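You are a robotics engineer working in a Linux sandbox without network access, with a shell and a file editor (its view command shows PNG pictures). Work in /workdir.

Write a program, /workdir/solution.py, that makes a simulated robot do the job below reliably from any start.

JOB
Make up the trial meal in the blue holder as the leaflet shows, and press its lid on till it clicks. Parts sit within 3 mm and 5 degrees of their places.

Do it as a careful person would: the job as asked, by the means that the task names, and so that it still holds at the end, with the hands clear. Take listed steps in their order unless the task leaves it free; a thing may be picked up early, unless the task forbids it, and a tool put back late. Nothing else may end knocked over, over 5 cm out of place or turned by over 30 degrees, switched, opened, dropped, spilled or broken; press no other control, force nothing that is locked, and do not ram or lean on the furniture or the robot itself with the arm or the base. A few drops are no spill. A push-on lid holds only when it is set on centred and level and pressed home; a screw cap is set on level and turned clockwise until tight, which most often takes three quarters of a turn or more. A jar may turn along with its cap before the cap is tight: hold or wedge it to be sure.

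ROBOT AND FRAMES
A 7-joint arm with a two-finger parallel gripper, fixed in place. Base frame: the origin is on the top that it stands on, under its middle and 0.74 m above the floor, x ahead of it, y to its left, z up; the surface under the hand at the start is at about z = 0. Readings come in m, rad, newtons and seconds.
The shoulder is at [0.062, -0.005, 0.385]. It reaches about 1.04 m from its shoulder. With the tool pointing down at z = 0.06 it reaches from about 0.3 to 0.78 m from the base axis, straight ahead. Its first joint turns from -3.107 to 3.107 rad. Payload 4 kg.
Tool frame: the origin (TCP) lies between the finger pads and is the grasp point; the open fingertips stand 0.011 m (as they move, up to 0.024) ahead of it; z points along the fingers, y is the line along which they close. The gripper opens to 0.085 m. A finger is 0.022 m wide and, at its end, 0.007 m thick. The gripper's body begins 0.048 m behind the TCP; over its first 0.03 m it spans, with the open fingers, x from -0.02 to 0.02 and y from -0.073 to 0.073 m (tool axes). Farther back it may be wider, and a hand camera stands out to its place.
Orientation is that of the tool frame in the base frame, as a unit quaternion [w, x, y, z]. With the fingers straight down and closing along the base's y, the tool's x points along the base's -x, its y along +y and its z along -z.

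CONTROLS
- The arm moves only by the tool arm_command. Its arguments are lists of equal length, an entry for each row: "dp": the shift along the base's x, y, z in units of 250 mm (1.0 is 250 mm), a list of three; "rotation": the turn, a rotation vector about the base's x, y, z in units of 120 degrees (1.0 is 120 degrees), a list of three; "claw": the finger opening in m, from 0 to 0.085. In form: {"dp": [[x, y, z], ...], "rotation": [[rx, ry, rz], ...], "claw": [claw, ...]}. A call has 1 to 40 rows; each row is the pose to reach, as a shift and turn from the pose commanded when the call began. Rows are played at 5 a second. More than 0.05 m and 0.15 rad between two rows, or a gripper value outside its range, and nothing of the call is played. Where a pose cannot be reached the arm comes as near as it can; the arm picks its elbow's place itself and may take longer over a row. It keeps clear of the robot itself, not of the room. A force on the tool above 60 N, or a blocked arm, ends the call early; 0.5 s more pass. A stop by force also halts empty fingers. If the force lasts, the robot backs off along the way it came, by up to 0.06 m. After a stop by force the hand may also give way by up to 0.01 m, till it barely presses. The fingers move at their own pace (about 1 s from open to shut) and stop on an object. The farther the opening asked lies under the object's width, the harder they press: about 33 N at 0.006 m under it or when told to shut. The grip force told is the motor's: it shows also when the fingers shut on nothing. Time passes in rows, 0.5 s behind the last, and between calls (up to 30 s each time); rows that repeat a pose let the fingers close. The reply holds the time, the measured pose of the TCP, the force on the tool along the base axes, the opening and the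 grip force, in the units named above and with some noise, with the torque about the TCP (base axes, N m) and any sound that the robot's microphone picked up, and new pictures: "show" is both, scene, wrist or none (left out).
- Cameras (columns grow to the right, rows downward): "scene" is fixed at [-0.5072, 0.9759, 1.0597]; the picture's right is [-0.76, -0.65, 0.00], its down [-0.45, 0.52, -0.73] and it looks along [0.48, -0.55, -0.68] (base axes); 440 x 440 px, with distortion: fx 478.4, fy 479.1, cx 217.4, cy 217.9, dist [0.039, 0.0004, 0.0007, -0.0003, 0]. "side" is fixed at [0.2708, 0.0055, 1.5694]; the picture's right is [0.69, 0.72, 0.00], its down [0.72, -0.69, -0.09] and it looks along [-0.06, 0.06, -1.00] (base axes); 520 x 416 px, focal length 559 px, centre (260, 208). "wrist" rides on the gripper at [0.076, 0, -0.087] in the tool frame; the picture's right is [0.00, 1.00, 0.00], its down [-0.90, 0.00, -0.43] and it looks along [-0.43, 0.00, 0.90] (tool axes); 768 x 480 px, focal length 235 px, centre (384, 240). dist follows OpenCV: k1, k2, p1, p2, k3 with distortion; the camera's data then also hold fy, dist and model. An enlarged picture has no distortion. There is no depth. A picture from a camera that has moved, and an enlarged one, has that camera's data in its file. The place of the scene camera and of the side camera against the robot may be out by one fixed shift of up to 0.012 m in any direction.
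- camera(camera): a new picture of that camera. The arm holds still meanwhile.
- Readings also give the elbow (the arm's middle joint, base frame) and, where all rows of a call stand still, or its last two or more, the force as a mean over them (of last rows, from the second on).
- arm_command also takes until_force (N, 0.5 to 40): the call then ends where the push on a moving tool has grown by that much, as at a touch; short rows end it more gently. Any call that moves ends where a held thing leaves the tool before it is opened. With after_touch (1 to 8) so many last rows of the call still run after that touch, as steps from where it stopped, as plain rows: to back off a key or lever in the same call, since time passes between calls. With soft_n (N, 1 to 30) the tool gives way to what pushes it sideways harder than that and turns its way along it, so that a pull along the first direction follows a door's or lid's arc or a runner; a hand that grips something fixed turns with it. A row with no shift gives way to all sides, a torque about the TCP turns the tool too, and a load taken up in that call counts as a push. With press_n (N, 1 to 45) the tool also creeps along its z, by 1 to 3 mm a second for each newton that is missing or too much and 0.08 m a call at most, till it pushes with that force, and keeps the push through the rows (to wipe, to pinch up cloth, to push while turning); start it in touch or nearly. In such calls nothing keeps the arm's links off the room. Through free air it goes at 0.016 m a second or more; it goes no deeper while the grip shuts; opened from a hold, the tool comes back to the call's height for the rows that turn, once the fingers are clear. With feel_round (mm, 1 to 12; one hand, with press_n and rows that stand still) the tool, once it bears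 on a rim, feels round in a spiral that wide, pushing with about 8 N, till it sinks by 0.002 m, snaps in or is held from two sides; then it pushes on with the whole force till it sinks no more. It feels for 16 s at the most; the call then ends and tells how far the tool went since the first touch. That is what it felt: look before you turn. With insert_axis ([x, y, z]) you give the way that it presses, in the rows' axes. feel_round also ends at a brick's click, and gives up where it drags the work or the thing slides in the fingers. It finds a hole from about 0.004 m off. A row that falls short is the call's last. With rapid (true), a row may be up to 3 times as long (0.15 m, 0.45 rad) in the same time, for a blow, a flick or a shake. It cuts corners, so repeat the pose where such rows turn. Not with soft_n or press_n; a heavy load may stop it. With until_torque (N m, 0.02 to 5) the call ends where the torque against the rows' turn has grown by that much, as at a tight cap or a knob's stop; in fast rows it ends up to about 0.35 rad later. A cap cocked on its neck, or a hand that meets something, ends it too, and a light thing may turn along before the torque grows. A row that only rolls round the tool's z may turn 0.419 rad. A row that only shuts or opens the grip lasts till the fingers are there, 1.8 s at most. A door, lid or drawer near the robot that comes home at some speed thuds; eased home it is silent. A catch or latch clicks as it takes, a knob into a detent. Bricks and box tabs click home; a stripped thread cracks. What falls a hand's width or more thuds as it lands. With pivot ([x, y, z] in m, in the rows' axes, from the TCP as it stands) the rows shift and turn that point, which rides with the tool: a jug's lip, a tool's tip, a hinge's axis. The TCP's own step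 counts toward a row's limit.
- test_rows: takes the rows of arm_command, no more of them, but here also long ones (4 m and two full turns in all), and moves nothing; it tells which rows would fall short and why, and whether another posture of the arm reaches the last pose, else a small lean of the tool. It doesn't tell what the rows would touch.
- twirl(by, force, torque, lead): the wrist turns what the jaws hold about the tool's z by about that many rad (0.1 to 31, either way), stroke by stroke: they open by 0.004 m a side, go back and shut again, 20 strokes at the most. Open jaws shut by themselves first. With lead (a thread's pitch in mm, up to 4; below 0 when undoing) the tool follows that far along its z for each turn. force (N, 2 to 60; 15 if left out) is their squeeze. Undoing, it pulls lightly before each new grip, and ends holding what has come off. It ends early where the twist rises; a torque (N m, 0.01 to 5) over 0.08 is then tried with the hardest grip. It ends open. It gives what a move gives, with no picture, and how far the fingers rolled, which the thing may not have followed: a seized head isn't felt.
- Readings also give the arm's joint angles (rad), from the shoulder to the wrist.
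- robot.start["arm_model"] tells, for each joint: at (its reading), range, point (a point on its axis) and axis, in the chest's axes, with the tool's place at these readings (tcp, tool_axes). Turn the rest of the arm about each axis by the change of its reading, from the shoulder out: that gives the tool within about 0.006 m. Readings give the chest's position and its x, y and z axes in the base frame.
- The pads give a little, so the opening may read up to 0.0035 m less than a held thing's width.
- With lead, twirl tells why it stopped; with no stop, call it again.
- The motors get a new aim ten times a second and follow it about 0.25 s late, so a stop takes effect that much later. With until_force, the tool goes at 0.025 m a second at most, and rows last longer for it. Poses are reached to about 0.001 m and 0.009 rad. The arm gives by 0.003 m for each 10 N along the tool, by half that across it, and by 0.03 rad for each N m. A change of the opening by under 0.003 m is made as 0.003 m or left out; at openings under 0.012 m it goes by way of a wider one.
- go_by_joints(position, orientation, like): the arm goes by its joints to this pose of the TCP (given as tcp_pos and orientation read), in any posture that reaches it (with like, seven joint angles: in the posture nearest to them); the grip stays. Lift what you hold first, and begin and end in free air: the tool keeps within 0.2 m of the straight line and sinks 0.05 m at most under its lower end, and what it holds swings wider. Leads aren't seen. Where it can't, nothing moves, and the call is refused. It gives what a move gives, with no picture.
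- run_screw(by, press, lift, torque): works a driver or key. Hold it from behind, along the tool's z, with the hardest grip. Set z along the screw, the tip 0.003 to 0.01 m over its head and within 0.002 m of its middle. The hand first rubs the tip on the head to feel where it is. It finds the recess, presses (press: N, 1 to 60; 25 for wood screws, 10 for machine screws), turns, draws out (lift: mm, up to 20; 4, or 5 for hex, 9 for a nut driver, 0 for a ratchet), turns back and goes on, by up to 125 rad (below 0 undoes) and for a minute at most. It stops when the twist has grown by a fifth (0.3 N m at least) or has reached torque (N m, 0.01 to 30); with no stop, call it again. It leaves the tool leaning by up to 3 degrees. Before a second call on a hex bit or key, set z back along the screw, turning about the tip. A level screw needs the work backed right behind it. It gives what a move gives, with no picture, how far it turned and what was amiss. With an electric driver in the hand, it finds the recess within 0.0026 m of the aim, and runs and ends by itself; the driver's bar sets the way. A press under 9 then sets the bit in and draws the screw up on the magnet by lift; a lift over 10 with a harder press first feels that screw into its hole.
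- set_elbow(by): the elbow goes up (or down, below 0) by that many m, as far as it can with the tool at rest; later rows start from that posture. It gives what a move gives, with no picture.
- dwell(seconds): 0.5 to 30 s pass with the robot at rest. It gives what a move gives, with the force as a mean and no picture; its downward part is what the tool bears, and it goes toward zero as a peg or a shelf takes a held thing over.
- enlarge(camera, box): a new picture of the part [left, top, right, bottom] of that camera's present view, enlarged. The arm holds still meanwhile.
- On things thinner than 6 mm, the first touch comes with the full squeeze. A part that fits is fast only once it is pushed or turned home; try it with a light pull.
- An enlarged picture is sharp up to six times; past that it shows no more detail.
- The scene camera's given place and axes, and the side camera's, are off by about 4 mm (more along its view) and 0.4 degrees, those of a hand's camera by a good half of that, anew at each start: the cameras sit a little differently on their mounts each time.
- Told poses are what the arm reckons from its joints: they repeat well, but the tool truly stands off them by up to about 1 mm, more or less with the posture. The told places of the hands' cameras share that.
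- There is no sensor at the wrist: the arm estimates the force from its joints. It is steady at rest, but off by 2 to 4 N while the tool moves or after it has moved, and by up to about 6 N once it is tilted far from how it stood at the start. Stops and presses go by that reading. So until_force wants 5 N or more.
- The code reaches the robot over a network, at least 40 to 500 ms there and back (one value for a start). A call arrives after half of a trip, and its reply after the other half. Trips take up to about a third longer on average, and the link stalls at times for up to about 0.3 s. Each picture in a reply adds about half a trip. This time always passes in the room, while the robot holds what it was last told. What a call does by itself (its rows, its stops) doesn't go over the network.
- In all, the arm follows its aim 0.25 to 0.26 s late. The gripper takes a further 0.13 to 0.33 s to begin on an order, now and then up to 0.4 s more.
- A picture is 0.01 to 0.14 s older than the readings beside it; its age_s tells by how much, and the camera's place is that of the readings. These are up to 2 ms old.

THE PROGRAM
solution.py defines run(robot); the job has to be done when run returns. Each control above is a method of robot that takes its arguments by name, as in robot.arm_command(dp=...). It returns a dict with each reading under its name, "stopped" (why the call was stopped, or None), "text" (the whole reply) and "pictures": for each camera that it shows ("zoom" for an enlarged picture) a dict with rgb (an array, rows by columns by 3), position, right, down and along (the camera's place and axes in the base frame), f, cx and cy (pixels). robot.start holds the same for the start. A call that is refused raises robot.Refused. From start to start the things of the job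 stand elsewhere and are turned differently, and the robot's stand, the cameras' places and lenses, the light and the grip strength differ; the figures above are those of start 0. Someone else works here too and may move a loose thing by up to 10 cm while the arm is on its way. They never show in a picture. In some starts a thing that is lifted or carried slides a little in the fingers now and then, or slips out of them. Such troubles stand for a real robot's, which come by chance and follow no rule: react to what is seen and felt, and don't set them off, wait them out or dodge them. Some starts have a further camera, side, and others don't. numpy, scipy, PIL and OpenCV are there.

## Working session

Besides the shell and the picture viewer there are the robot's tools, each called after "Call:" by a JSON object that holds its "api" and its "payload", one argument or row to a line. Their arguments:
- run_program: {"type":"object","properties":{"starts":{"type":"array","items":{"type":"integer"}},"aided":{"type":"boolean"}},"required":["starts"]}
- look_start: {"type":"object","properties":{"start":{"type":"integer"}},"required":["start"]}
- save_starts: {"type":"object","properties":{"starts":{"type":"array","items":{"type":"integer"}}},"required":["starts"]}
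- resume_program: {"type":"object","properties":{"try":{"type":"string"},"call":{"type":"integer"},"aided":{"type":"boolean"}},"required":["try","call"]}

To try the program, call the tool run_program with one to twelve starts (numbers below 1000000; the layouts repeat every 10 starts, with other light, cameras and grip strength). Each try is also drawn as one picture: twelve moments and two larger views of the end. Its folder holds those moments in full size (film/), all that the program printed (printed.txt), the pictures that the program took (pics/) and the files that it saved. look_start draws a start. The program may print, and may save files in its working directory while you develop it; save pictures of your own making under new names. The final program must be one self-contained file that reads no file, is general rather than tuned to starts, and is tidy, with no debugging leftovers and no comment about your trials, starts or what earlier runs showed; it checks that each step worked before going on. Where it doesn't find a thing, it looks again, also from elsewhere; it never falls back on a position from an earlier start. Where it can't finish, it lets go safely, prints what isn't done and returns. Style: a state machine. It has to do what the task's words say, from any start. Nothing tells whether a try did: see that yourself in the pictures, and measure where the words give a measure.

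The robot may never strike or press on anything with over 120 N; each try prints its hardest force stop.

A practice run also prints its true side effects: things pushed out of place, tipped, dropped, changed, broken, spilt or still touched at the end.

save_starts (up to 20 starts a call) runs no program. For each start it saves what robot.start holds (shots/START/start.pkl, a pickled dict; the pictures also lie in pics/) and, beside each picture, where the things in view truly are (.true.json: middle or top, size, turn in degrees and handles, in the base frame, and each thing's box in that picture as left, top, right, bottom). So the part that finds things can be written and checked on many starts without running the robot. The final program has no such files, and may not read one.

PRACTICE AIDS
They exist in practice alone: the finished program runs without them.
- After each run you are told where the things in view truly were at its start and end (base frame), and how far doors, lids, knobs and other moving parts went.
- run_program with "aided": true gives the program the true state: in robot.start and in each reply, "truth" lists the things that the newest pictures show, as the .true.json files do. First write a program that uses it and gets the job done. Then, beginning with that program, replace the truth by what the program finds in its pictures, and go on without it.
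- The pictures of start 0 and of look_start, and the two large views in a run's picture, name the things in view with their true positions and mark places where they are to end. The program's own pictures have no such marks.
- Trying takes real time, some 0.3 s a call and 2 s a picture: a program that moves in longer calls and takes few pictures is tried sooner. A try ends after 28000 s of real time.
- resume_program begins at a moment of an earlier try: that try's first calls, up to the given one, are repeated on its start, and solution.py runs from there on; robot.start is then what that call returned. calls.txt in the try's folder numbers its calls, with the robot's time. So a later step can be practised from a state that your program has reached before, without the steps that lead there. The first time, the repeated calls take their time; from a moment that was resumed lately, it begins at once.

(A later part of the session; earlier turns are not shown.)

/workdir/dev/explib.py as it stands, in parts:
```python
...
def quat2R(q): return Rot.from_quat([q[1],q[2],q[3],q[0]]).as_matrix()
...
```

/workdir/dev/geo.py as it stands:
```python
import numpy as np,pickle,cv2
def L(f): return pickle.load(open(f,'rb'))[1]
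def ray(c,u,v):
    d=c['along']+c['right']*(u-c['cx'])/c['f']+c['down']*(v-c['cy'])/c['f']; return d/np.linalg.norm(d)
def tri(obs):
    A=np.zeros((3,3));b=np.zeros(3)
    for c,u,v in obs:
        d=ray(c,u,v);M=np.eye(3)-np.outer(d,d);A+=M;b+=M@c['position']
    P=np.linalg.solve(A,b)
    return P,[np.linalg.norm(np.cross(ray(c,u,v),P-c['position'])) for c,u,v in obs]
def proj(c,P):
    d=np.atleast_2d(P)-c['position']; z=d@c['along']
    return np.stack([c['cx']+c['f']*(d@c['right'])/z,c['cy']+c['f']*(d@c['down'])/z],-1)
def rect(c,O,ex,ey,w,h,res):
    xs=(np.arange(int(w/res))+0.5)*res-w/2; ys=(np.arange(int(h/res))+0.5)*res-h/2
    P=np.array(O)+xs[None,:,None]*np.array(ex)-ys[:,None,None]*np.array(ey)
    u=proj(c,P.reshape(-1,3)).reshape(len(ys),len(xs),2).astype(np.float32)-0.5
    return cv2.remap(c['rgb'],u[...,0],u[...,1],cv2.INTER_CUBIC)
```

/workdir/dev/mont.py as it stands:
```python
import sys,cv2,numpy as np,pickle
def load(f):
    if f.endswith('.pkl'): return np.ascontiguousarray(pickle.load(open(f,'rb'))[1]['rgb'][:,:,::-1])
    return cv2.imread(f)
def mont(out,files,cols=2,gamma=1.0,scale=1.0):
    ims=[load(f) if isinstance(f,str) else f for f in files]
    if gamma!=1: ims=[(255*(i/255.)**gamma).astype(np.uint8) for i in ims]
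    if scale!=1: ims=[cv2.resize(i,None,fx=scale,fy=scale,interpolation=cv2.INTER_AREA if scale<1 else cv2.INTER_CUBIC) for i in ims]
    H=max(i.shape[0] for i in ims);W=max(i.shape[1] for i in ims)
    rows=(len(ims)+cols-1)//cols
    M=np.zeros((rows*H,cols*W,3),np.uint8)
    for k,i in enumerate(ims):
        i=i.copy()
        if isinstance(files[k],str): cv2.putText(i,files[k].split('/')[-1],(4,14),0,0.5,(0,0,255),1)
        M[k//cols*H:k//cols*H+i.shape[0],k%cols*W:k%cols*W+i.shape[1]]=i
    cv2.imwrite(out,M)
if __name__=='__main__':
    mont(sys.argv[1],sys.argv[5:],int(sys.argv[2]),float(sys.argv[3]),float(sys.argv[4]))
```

View /workdir/v/a.png

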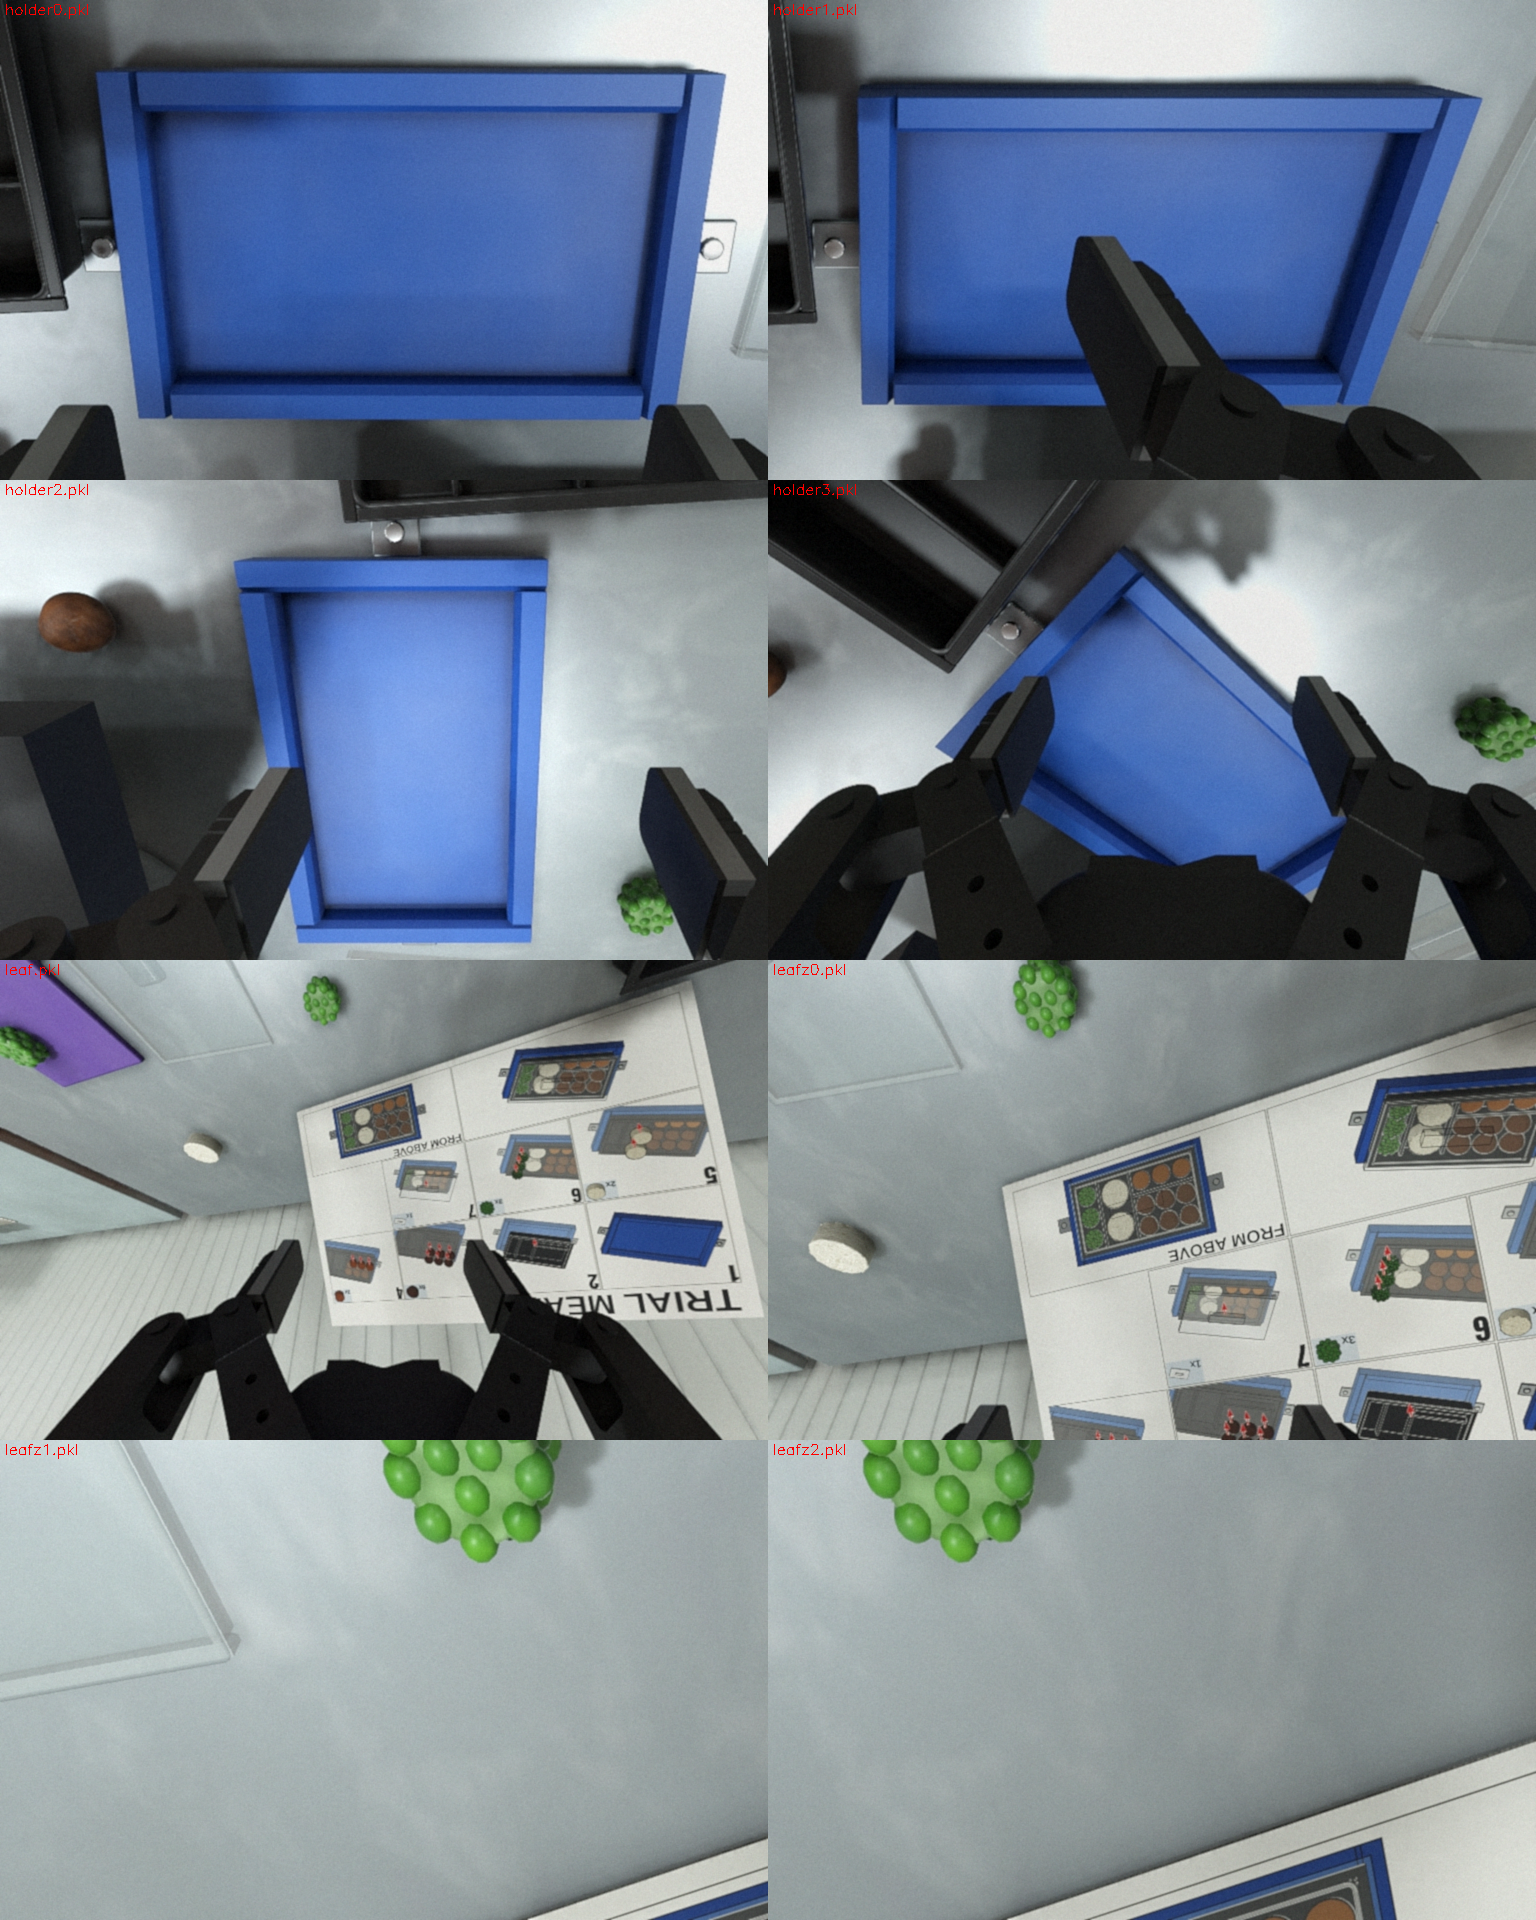

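View /workdir/v/b.png

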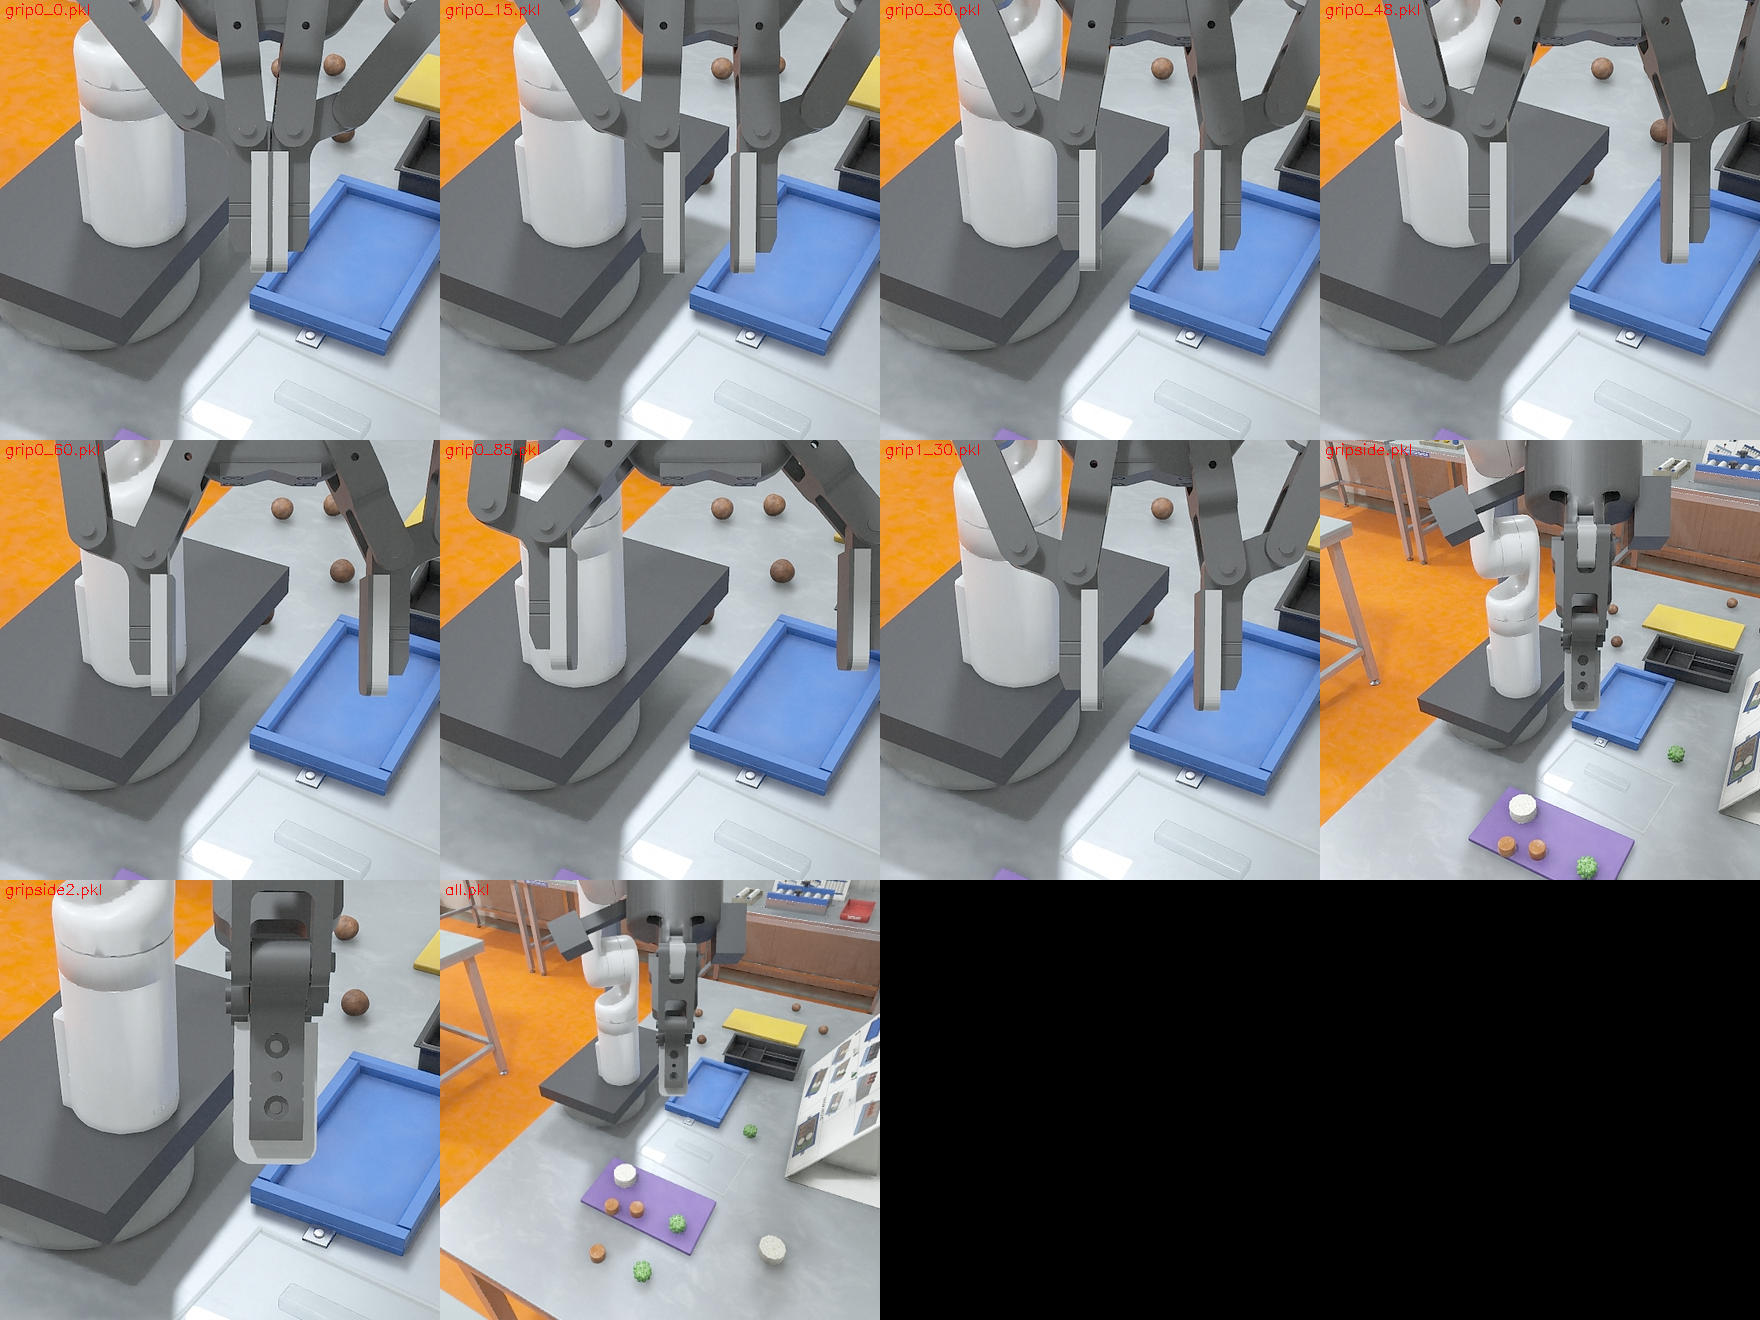

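View /workdir/v/c.png

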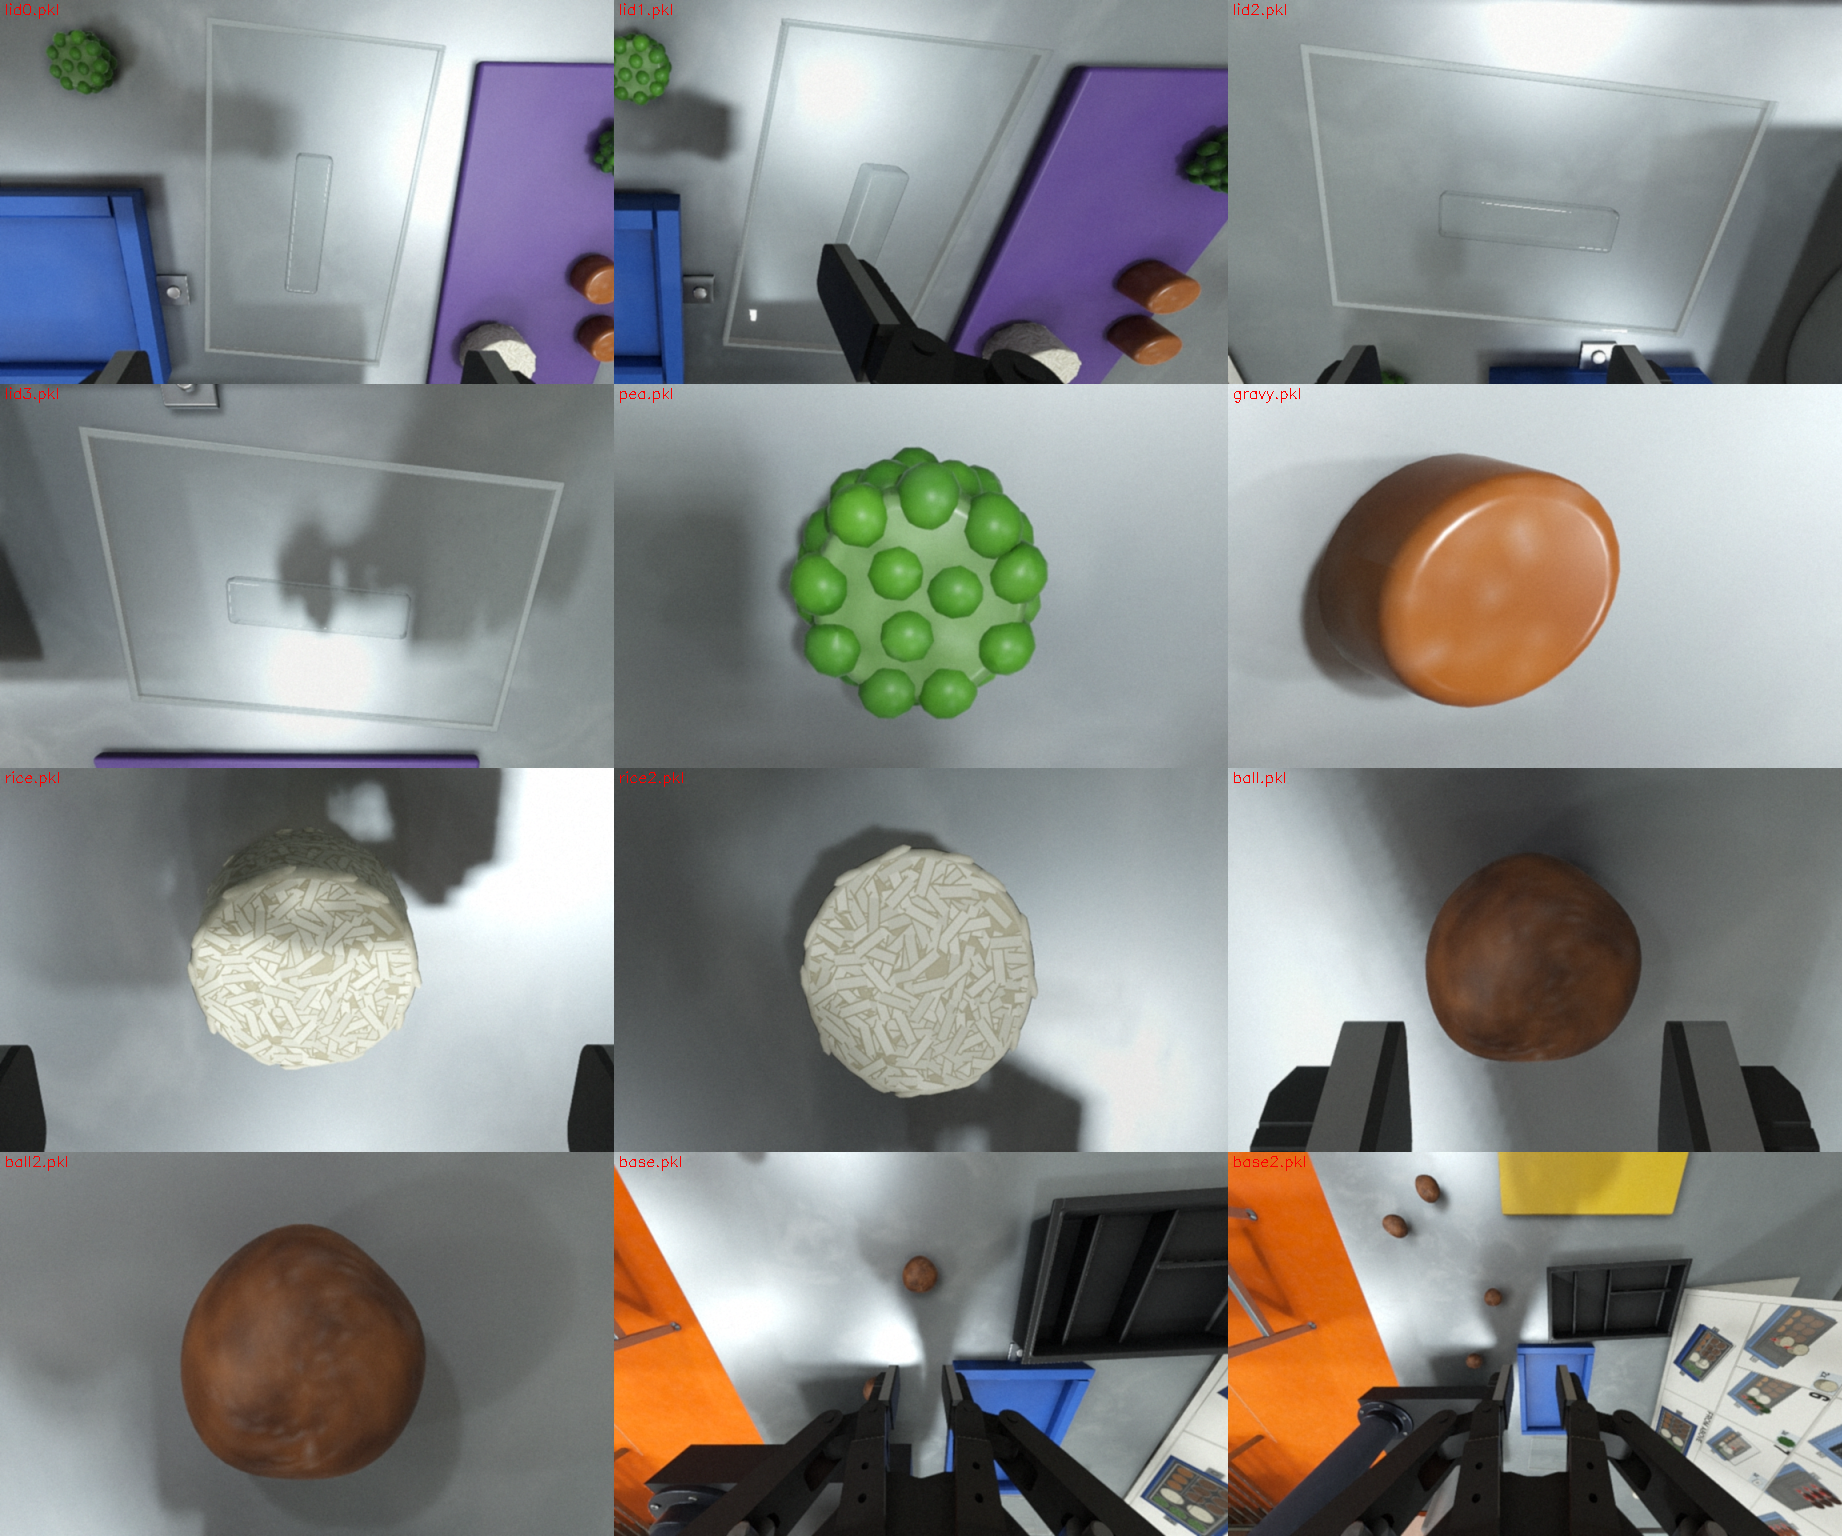

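```bash
cd /workdir; cat > dev/m1.py <<'EOF'
import sys; sys.path.insert(0,'dev')
from geo import *
from explib import quat2R
d='runs/005_start4/'
def T(cs,off,pts,sc=1):
    P={}
    for k,o in pts.items():
        P[k],e=tri([(cs[i],(u-off[i][0])/sc+.5,(v-off[i][1])/sc+.5) for i,(u,v) in o.items()]); print(k,np.round(P[k]*1000,1),np.round(np.array(e)*1000,1))
    return P
c=[L(d+f'holder{i}.pkl') for i in range(4)]; off=[(0,0),(768,0),(0,480),(768,480)]
P=T(c,off,{'A':{0:(97,72),1:(859,97),2:(548,560),3:(1119,548)},'B':{0:(725,73),1:(1482,98),2:(531,942)},'C':{0:(138,418),1:(862,404),2:(235,561),3:(936,747)},'D':{1:(1366,404),2:(298,942)},
 'ia':{0:(129,72),1:(890,97),2:(546,585),3:(1140,567)},'ib':{0:(694,73),1:(1450,99),2:(532,928)},'ic':{0:(165,418),1:(889,404),2:(240,587)},
 'cha':{0:(137,72),1:(898,98),2:(546,592),3:(1145,573)},'chb':{0:(686,73),1:(1442,99)},
 'long':{0:(139,105),1:(898,127),2:(520,592),3:(1124,594)},'longc':{0:(172,394),1:(896,385),2:(271,592)},
 'floor':{0:(159,113),2:(514,591)},'floor2':{0:(186,375),1:(901,359),2:(289,591)},'floor3':{0:(631,375),1:(1319,359),2:(324,909)},
 'screw':{0:(102,247),1:(834,247),2:(394,532),3:(1011,631)}})
print('lid'); c=[L(d+f'lid{i}.pkl') for i in range(4)]; off=[(0,0),(614.4,0),(1228.8,0),(0,384)]
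P=T(c,off,{'A':{0:(206,19),1:(781,18),2:(1333,305),3:(564,484)},'B':{0:(445,45),1:(1053,49),2:(1300,44),3:(497,729)},'C':{0:(378,364),2:(1777,102),3:(132,698)},'D':{0:(205,352),1:(724,346),2:(1682,336),3:(79,427)},
'hA':{0:(297,153),1:(872,165),2:(1439,237),3:(412,594)},'hB':{0:(333,156),1:(909,169),2:(1440,190),3:(410,639)},'hC':{0:(318,294),2:(1620,208),3:(227,622)},'hD':{0:(285,291),2:(1614,253),3:(227,576)}},0.8)
print('fingers')
for w,pts in ((0,[(269,272),(269,151),(251,272),(230,240),(235,252)]),(30,[(1100-880,270),(1080-880,270),(1080-880,150),(1058-880,238),(1200-880,270),(1220-880,270),(1241-880,238)]),(48,[(1491-1320,263),(1689-1320,263)]),(85,[(551-440,670-440),(869-440,670-440)])):
    n,c,o=pickle.load(open(d+f'grip0_{w}.pkl','rb')); R=quat2R(o['orientation']); p=np.array(o['tcp_pos'])
    for u,v in pts:
        r=ray(c,u+.5,v+.5); q=R.T@(c['position']-p); r=R.T@r; s=(np.sign(q[0])*0.011-q[0])/r[0]; print(w,np.round((q+s*r)*1000,1))
EOF
python3 dev/m1.py; d=runs/005_start4;  python3 dev/mont.py v/a.png 2 0.6 1 $d/gripw*.pkl
```

```text
A [312.4 268.1  23.4] [0.7 1.  1.1 1.2]
B [311.6  35.5  22.5] [0.2 1.1 0.9]
C [167.1 268.1  23.8] [1.1 1.3 0.8 1.1]
D [167.   37.9  23.9] [1.1 1.1]
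ia [312.3 256.4  22.4] [0.7 1.1 1.  1.4]
ib [311.5  47.4  22.8] [0.4 1.4 1.1]
ic [167.8 256.3  24.9] [1.  0.9 0.9]
cha [312.2 253.2  23.4] [0.5 1.3 0.9 1.3]
chb [310.8  48.9  19.9] [0.5 0.5]
long [300.  253.4  24. ] [0.3 1.1 1.  0.3]
longc [180.5 253.1  25.4] [2.  1.  2.1]
floor [296.4 250.5  12.1] [1.4 1.4]
floor2 [182.7 250.7  11.2] [2.5 0.9 2.9]
floor3 [180.8  52.3  10.9] [0.2 2.  1.8]
screw [239.6 280.1   8.4] [0.7 1.4 0.9 0.9]
lid
A [407.6 -18.3   8.7] [1.3 2.7 1.2 3.4]
B [ 394.4 -148.    10.3] [0.5 1.1 0.9 1.1]
C [ 183.2 -125.4   15.6] [0.2 0.7 0.9]
D [190.8   3.1   9.2] [1.3 1.2 1.2 2.4]
hA [338.6 -66.6  23.8] [0.6 1.3 1.4 1.7]
hB [336.9 -88.2  22.1] [0.9 1.7 0.4 2.6]
hC [249.9 -80.2  28.9] [0.8 1.6 0.8]
hD [252.2 -58.9  30.4] [0.5 0.7 1. ]
fingersTraceback (most recent call last):
  File "/workdir/dev/m1.py", line 22, in <module>
    n,c,o=pickle.load(open(d+f'grip0_{w}.pkl','rb')); R=quat2R(o['orientation']); p=np.array(o['tcp_pos'])
                                                               ~^^^^^^^^^^^^^^^
KeyError: 'orientation'
```

View /workdir/v/a.png

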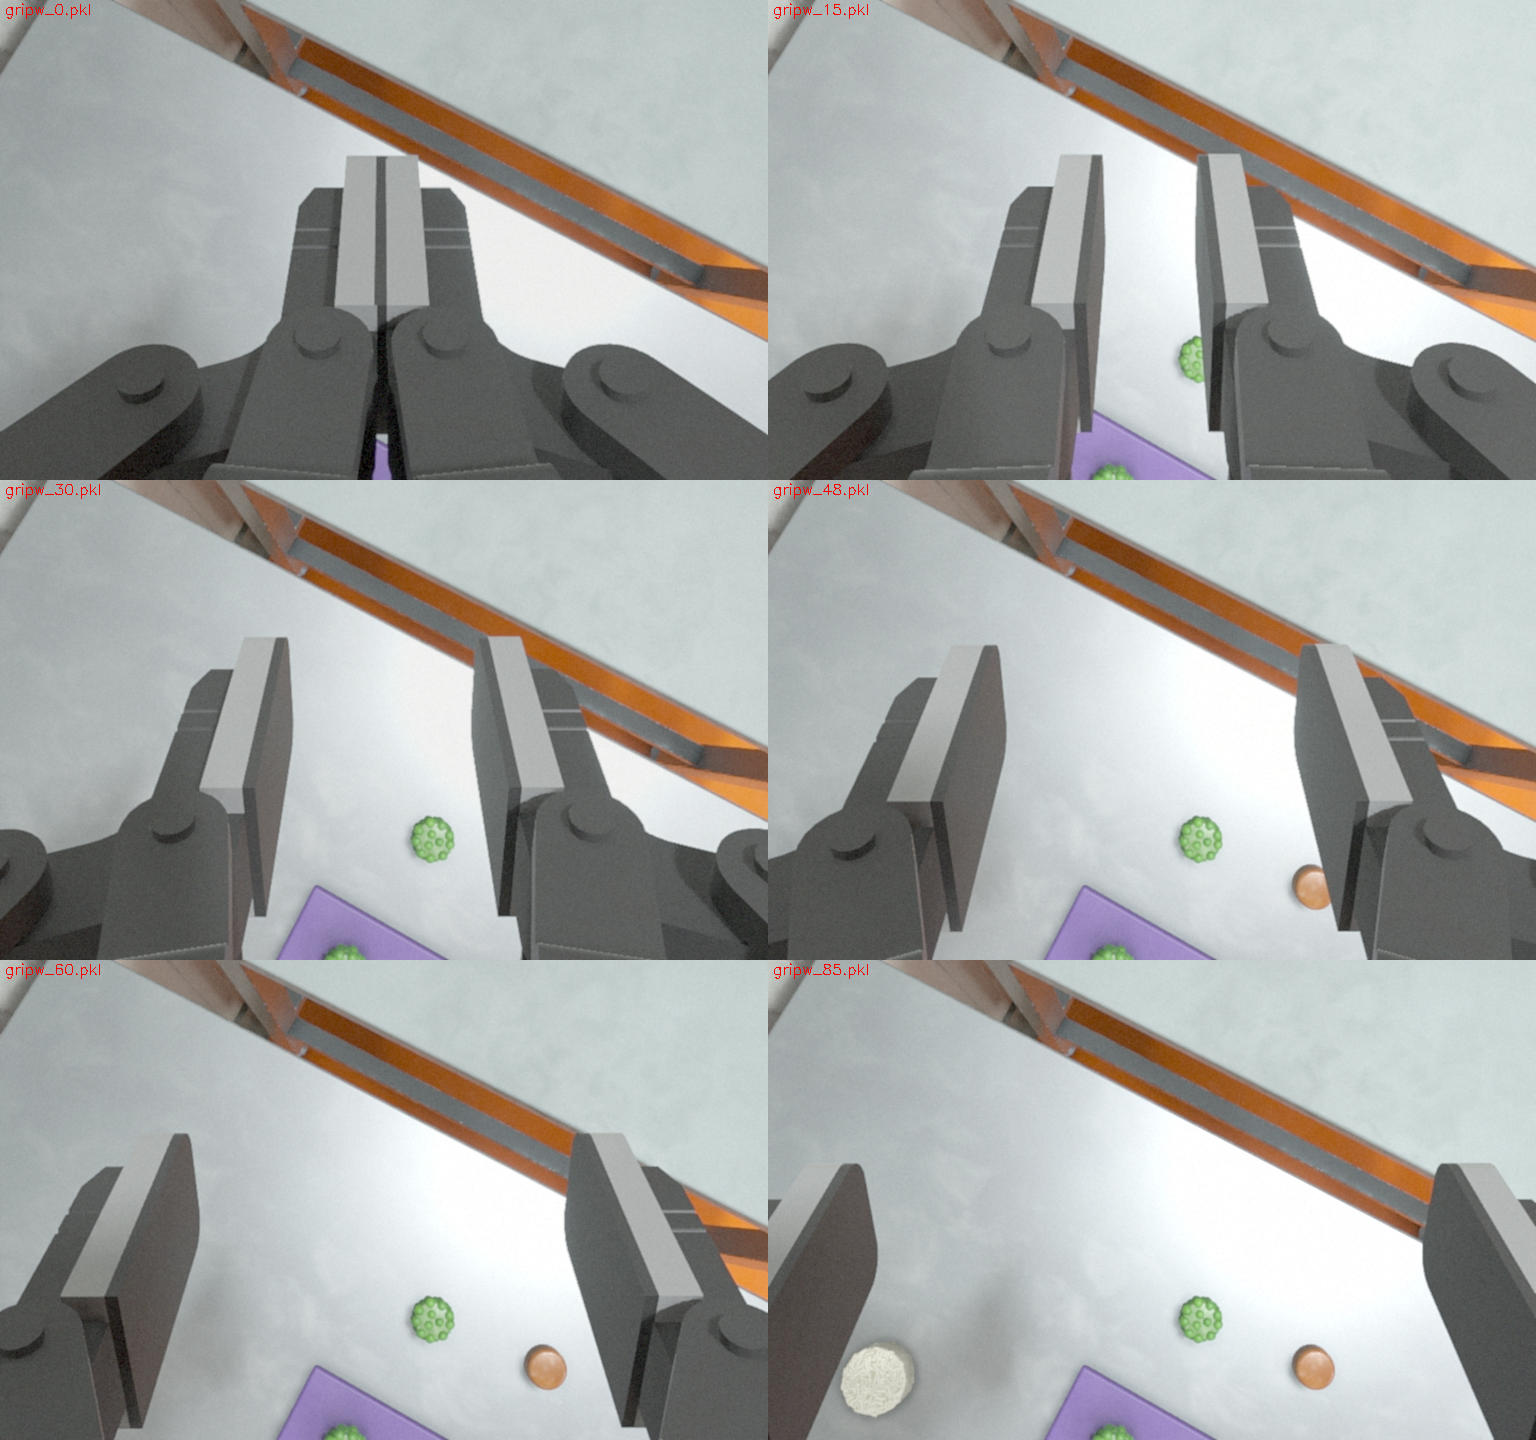

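```bash
cd /workdir; cat > dev/m2.py <<'EOF'
import sys; sys.path.insert(0,'dev')
from geo import *
from explib import *
d='runs/005_start4/'
n,c,o=pickle.load(open(d+f'gripw_30.pkl','rb')); print(o)
M=np.array([[0,1.,0],[-0.9027,0,-0.4302],[-0.4302,0,0.9027]]).T
R=np.array([c['right'],c['down'],c['along']]).T@M.T; p=c['position']-R@[0.076,0,-0.087]; print(p)
for w,pts in ((0,[(269,272),(269,151),(251,272),(230,240),(235,252)]),(30,[(1100-880,270),(1080-880,270),(1080-880,150),(1058-880,238),(1200-880,270),(1220-880,270),(1241-880,238)]),(48,[(1491-1320,263),(1689-1320,263)]),(60,[(152,694-440),(388,694-440)]),(85,[(551-440,670-440),(869-440,670-440)])):
    n,c,o=pickle.load(open(d+f'grip0_{w}.pkl','rb'))
    for u,v in pts:
        r=ray(c,u+.5,v+.5); q=R.T@(c['position']-p); r=R.T@r; s=(np.sign(q[0])*0.011-q[0])/r[0]; print(w,np.round((q+s*r)*1000,1))
# mounts as told
for i in range(20):
    s=pickle.load(open(f'shots/{i}/start.pkl','rb')); c=s['pictures']['wrist']; R=quat2R(s['orientation'])
    print(i,np.round(R.T@(c['position']-s['tcp_pos'])*1000,1),np.round(R.T@c['along'],4),np.round(R.T@c['right'],4))
ims=[]
for i in range(20):
    s=pickle.load(open(f'shots/{i}/start.pkl','rb')); ims.append(s['pictures']['wrist']['rgb'][:,:,::-1].copy())
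from mont import mont
mont('v/a.png',ims,4,1,0.62)
EOF
python3 dev/m2.py
```

```text
{'stopped': None, 'text': '3.43 times; it has an f, cx and cy of its own', '3.43 times; it has an f, cx and cy of its own': '', 'truth': [{'name': 'four-part tray', 'centre': [0.327, 0.353, 0.019], 'size': [0.214, 0.126, 0.038], 'yaw': -177.0, 'tilt': 0, 'foot_top_z': [0.0, 0.038]}, {'name': 'frozen meatball', 'centre': [0.079, 0.238, 0.015], 'size': [0.031, 0.029, 0.03], 'yaw': -179.0, 'tilt': 0, 'foot_top_z': [0.0, 0.03]}, {'name': 'frozen meatball', 'centre': [-0.003, 0.465, 0.015], 'size': [0.031, 0.029, 0.03], 'yaw': 32.0, 'tilt': 0, 'foot_top_z': [0.0, 0.03]}, {'name': 'frozen meatball', 'centre': [0.342, 0.703, 0.015], 'size': [0.031, 0.029, 0.03], 'yaw': 86.0, 'tilt': 0, 'foot_top_z': [0.0, 0.03]}, {'name': 'frozen meatball', 'centre': [0.454, 0.595, 0.015], 'size': [0.031, 0.029, 0.03], 'yaw': 158.0, 'tilt': 0, 'foot_top_z': [0.0, 0.03]}, {'name': 'frozen meatball', 'centre': [0.13, 0.362, 0.015], 'size': [0.031, 0.029, 0.03], 'yaw': 72.0, 'tilt': 0, 'foot_top_z': [0.0, 0.03]}, {'name': 'frozen meatball', 'centre': [0.055, 0.509, 0.015], 'size': [0.031, 0.029, 0.03], 'yaw': 114.0, 'tilt': 0, 'foot_top_z': [0.0, 0.03]}, {'name': 'gravy pellet', 'centre': [0.21, -0.288, 0.02], 'size': [0.03, 0.03, 0.019], 'yaw': 18.0, 'tilt': 0, 'foot_top_z': [0.01, 0.029]}, {'name': 'gravy pellet', 'centre': [0.236, -0.379, 0.01], 'size': [0.03, 0.03, 0.019], 'yaw': -77.0, 'tilt': 0, 'foot_top_z': [0.0, 0.019]}, {'name': 'gravy pellet', 'centre': [0.257, -0.271, 0.02], 'size': [0.03, 0.03, 0.019], 'yaw': 89.0, 'tilt': 0, 'foot_top_z': [0.01, 0.029]}, {'name': 'rice portion', 'centre': [0.516, -0.226, 0.012], 'size': [0.047, 0.047, 0.024], 'yaw': -51.0, 'tilt': 0, 'foot_top_z': [0.0, 0.024]}, {'name':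 'rice portion', 'centre': [0.195, -0.212, 0.022], 'size': [0.047, 0.047, 0.024], 'yaw': -124.0, 'tilt': 0, 'foot_top_z': [0.01, 0.034]}, {'name': 'pea portion', 'centre': [0.326, -0.371, 0.011], 'size': [0.033, 0.032, 0.022], 'yaw': 70.0, 'tilt': 0, 'foot_top_z': [0.0, 0.022]}, {'name': 'pea portion', 'centre': [0.342, -0.263, 0.021], 'size': [0.033, 0.032, 0.022], 'yaw': -51.0, 'tilt': 0, 'foot_top_z': [0.01, 0.032]}, {'name': 'pea portion', 'centre': [0.387, 0.051, 0.011], 'size': [0.033, 0.032, 0.022], 'yaw': 107.0, 'tilt': 0, 'foot_top_z': [0.0, 0.022]}, {'name': 'clear lid', 'centre': [0.294, -0.075, 0.013], 'size': [0.221, 0.133, 0.025], 'yaw': -6.0, 'tilt': 0, 'foot_top_z': [0.0, 0.025]}]}
[ 0.39532958 -0.42502146  0.52396155]
0 [ 11.  -12.3  20.8]
0 [ 11.  -12.2 -17.9]
0 [11.  -6.5 20.8]
0 [11.   0.3 10.5]
0 [11.  -1.4 14.4]
30 [11.   3.5 20.2]
30 [11.   9.9 20.2]
30 [ 11.    9.8 -18.2]
30 [11.  16.9  9.9]
30 [ 11.  -28.7  20.2]
30 [ 11.  -35.1  20.2]
30 [ 11.  -41.8   9.9]
48 [11.  19.2 17.9]
48 [ 11.  -44.4  18. ]
60 [11.  25.3 15. ]
60 [ 11.  -50.5  15.1]
85 [11.  38.4  7.3]
85 [ 11.  -63.6   7.4]
0 [ 76.3  -0.8 -86.9] [-4.302e-01  9.000e-04  9.027e-01] [ 3.e-04  1.e+00 -8.e-04]
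1 [ 76.7  -0.2 -87. ] [-4.304e-01  9.000e-04  9.027e-01] [2.4e-03 1.0e+00 2.0e-04]
2 [ 75.   -0.4 -87. ] [-4.300e-01  5.000e-04  9.028e-01] [-0.0014  1.     -0.0012]
3 [ 75.    0.6 -87.2] [-4.303e-01  2.000e-04  9.027e-01] [-8.e-04  1.e+00 -7.e-04]
4 [ 76.    1.3 -87. ] [-4.303e-01 -5.000e-04  9.027e-01] [-0.0012  1.      0.    ]
5 [ 75.1  -0.7 -87. ] [-0.4305 -0.0013  0.9027] [-5.0e-04  1.0e+00  1.3e-03]
6 [ 76.7   0.4 -87.1] [-0.4313  0.0013  0.9022] [ 1.8e-03  1.0e+00 -5.0e-04]
7 [ 76.5   0.9 -87. ] [-4.302e-01  5.000e-04  9.027e-01] [-5.e-04  1.e+00 -9.e-04]
8 [ 76.4  -0.9 -87. ] [-0.4305  0.001   0.9026] [-3.0e-04  1.0e+00 -1.3e-03]
9 [ 74.8  -1.2 -86.8] [-4.317e-01  8.000e-04  9.020e-01] [ 9.e-04  1.e+00 -4.e-04]
10 [ 74.4   0.2 -87.2] [-4.310e-01  5.000e-04  9.023e-01] [-4.e-04  1.e+00 -7.e-04]
11 [ 76.   -1.2 -87.1] [-0.4308 -0.001   0.9024] [3.0e-04 1.0e+00 1.2e-03]
12 [ 76.5   0.3 -86.9] [-0.4292 -0.0011  0.9032] [-1.1e-03  1.0e+00  7.0e-04]
13 [ 76.2   0.9 -87.2] [-4.293e-01 -6.000e-04  9.032e-01] [7.e-04 1.e+00 1.e-03]
14 [ 74.9   0.2 -87.1] [-4.293e-01  4.000e-04  9.031e-01] [-1.e-03  1.e+00 -9.e-04]
15 [ 74.9   0.  -87.1] [-4.314e-01 -6.000e-04  9.022e-01] [-8.e-04  1.e+00  3.e-04]
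16 [ 74.8  -0.3 -86.7] [-0.4303  0.0012  0.9028] [ 2.0e-04  1.0e+00 -1.3e-03]
17 [ 76.2  -1.2 -87.2] [-0.4294 -0.0013  0.9031] [2.0e-04 1.0e+00 1.5e-03]
18 [ 74.7  -0.9 -87.1] [-4.299e-01  8.000e-04  9.029e-01] [-6.0e-04  1.0e+00 -1.1e-03]
19 [ 75.4  -1.  -86.8] [-0.431  -0.0013  0.9024] [-8.e-04  1.e+00  1.e-03]
```

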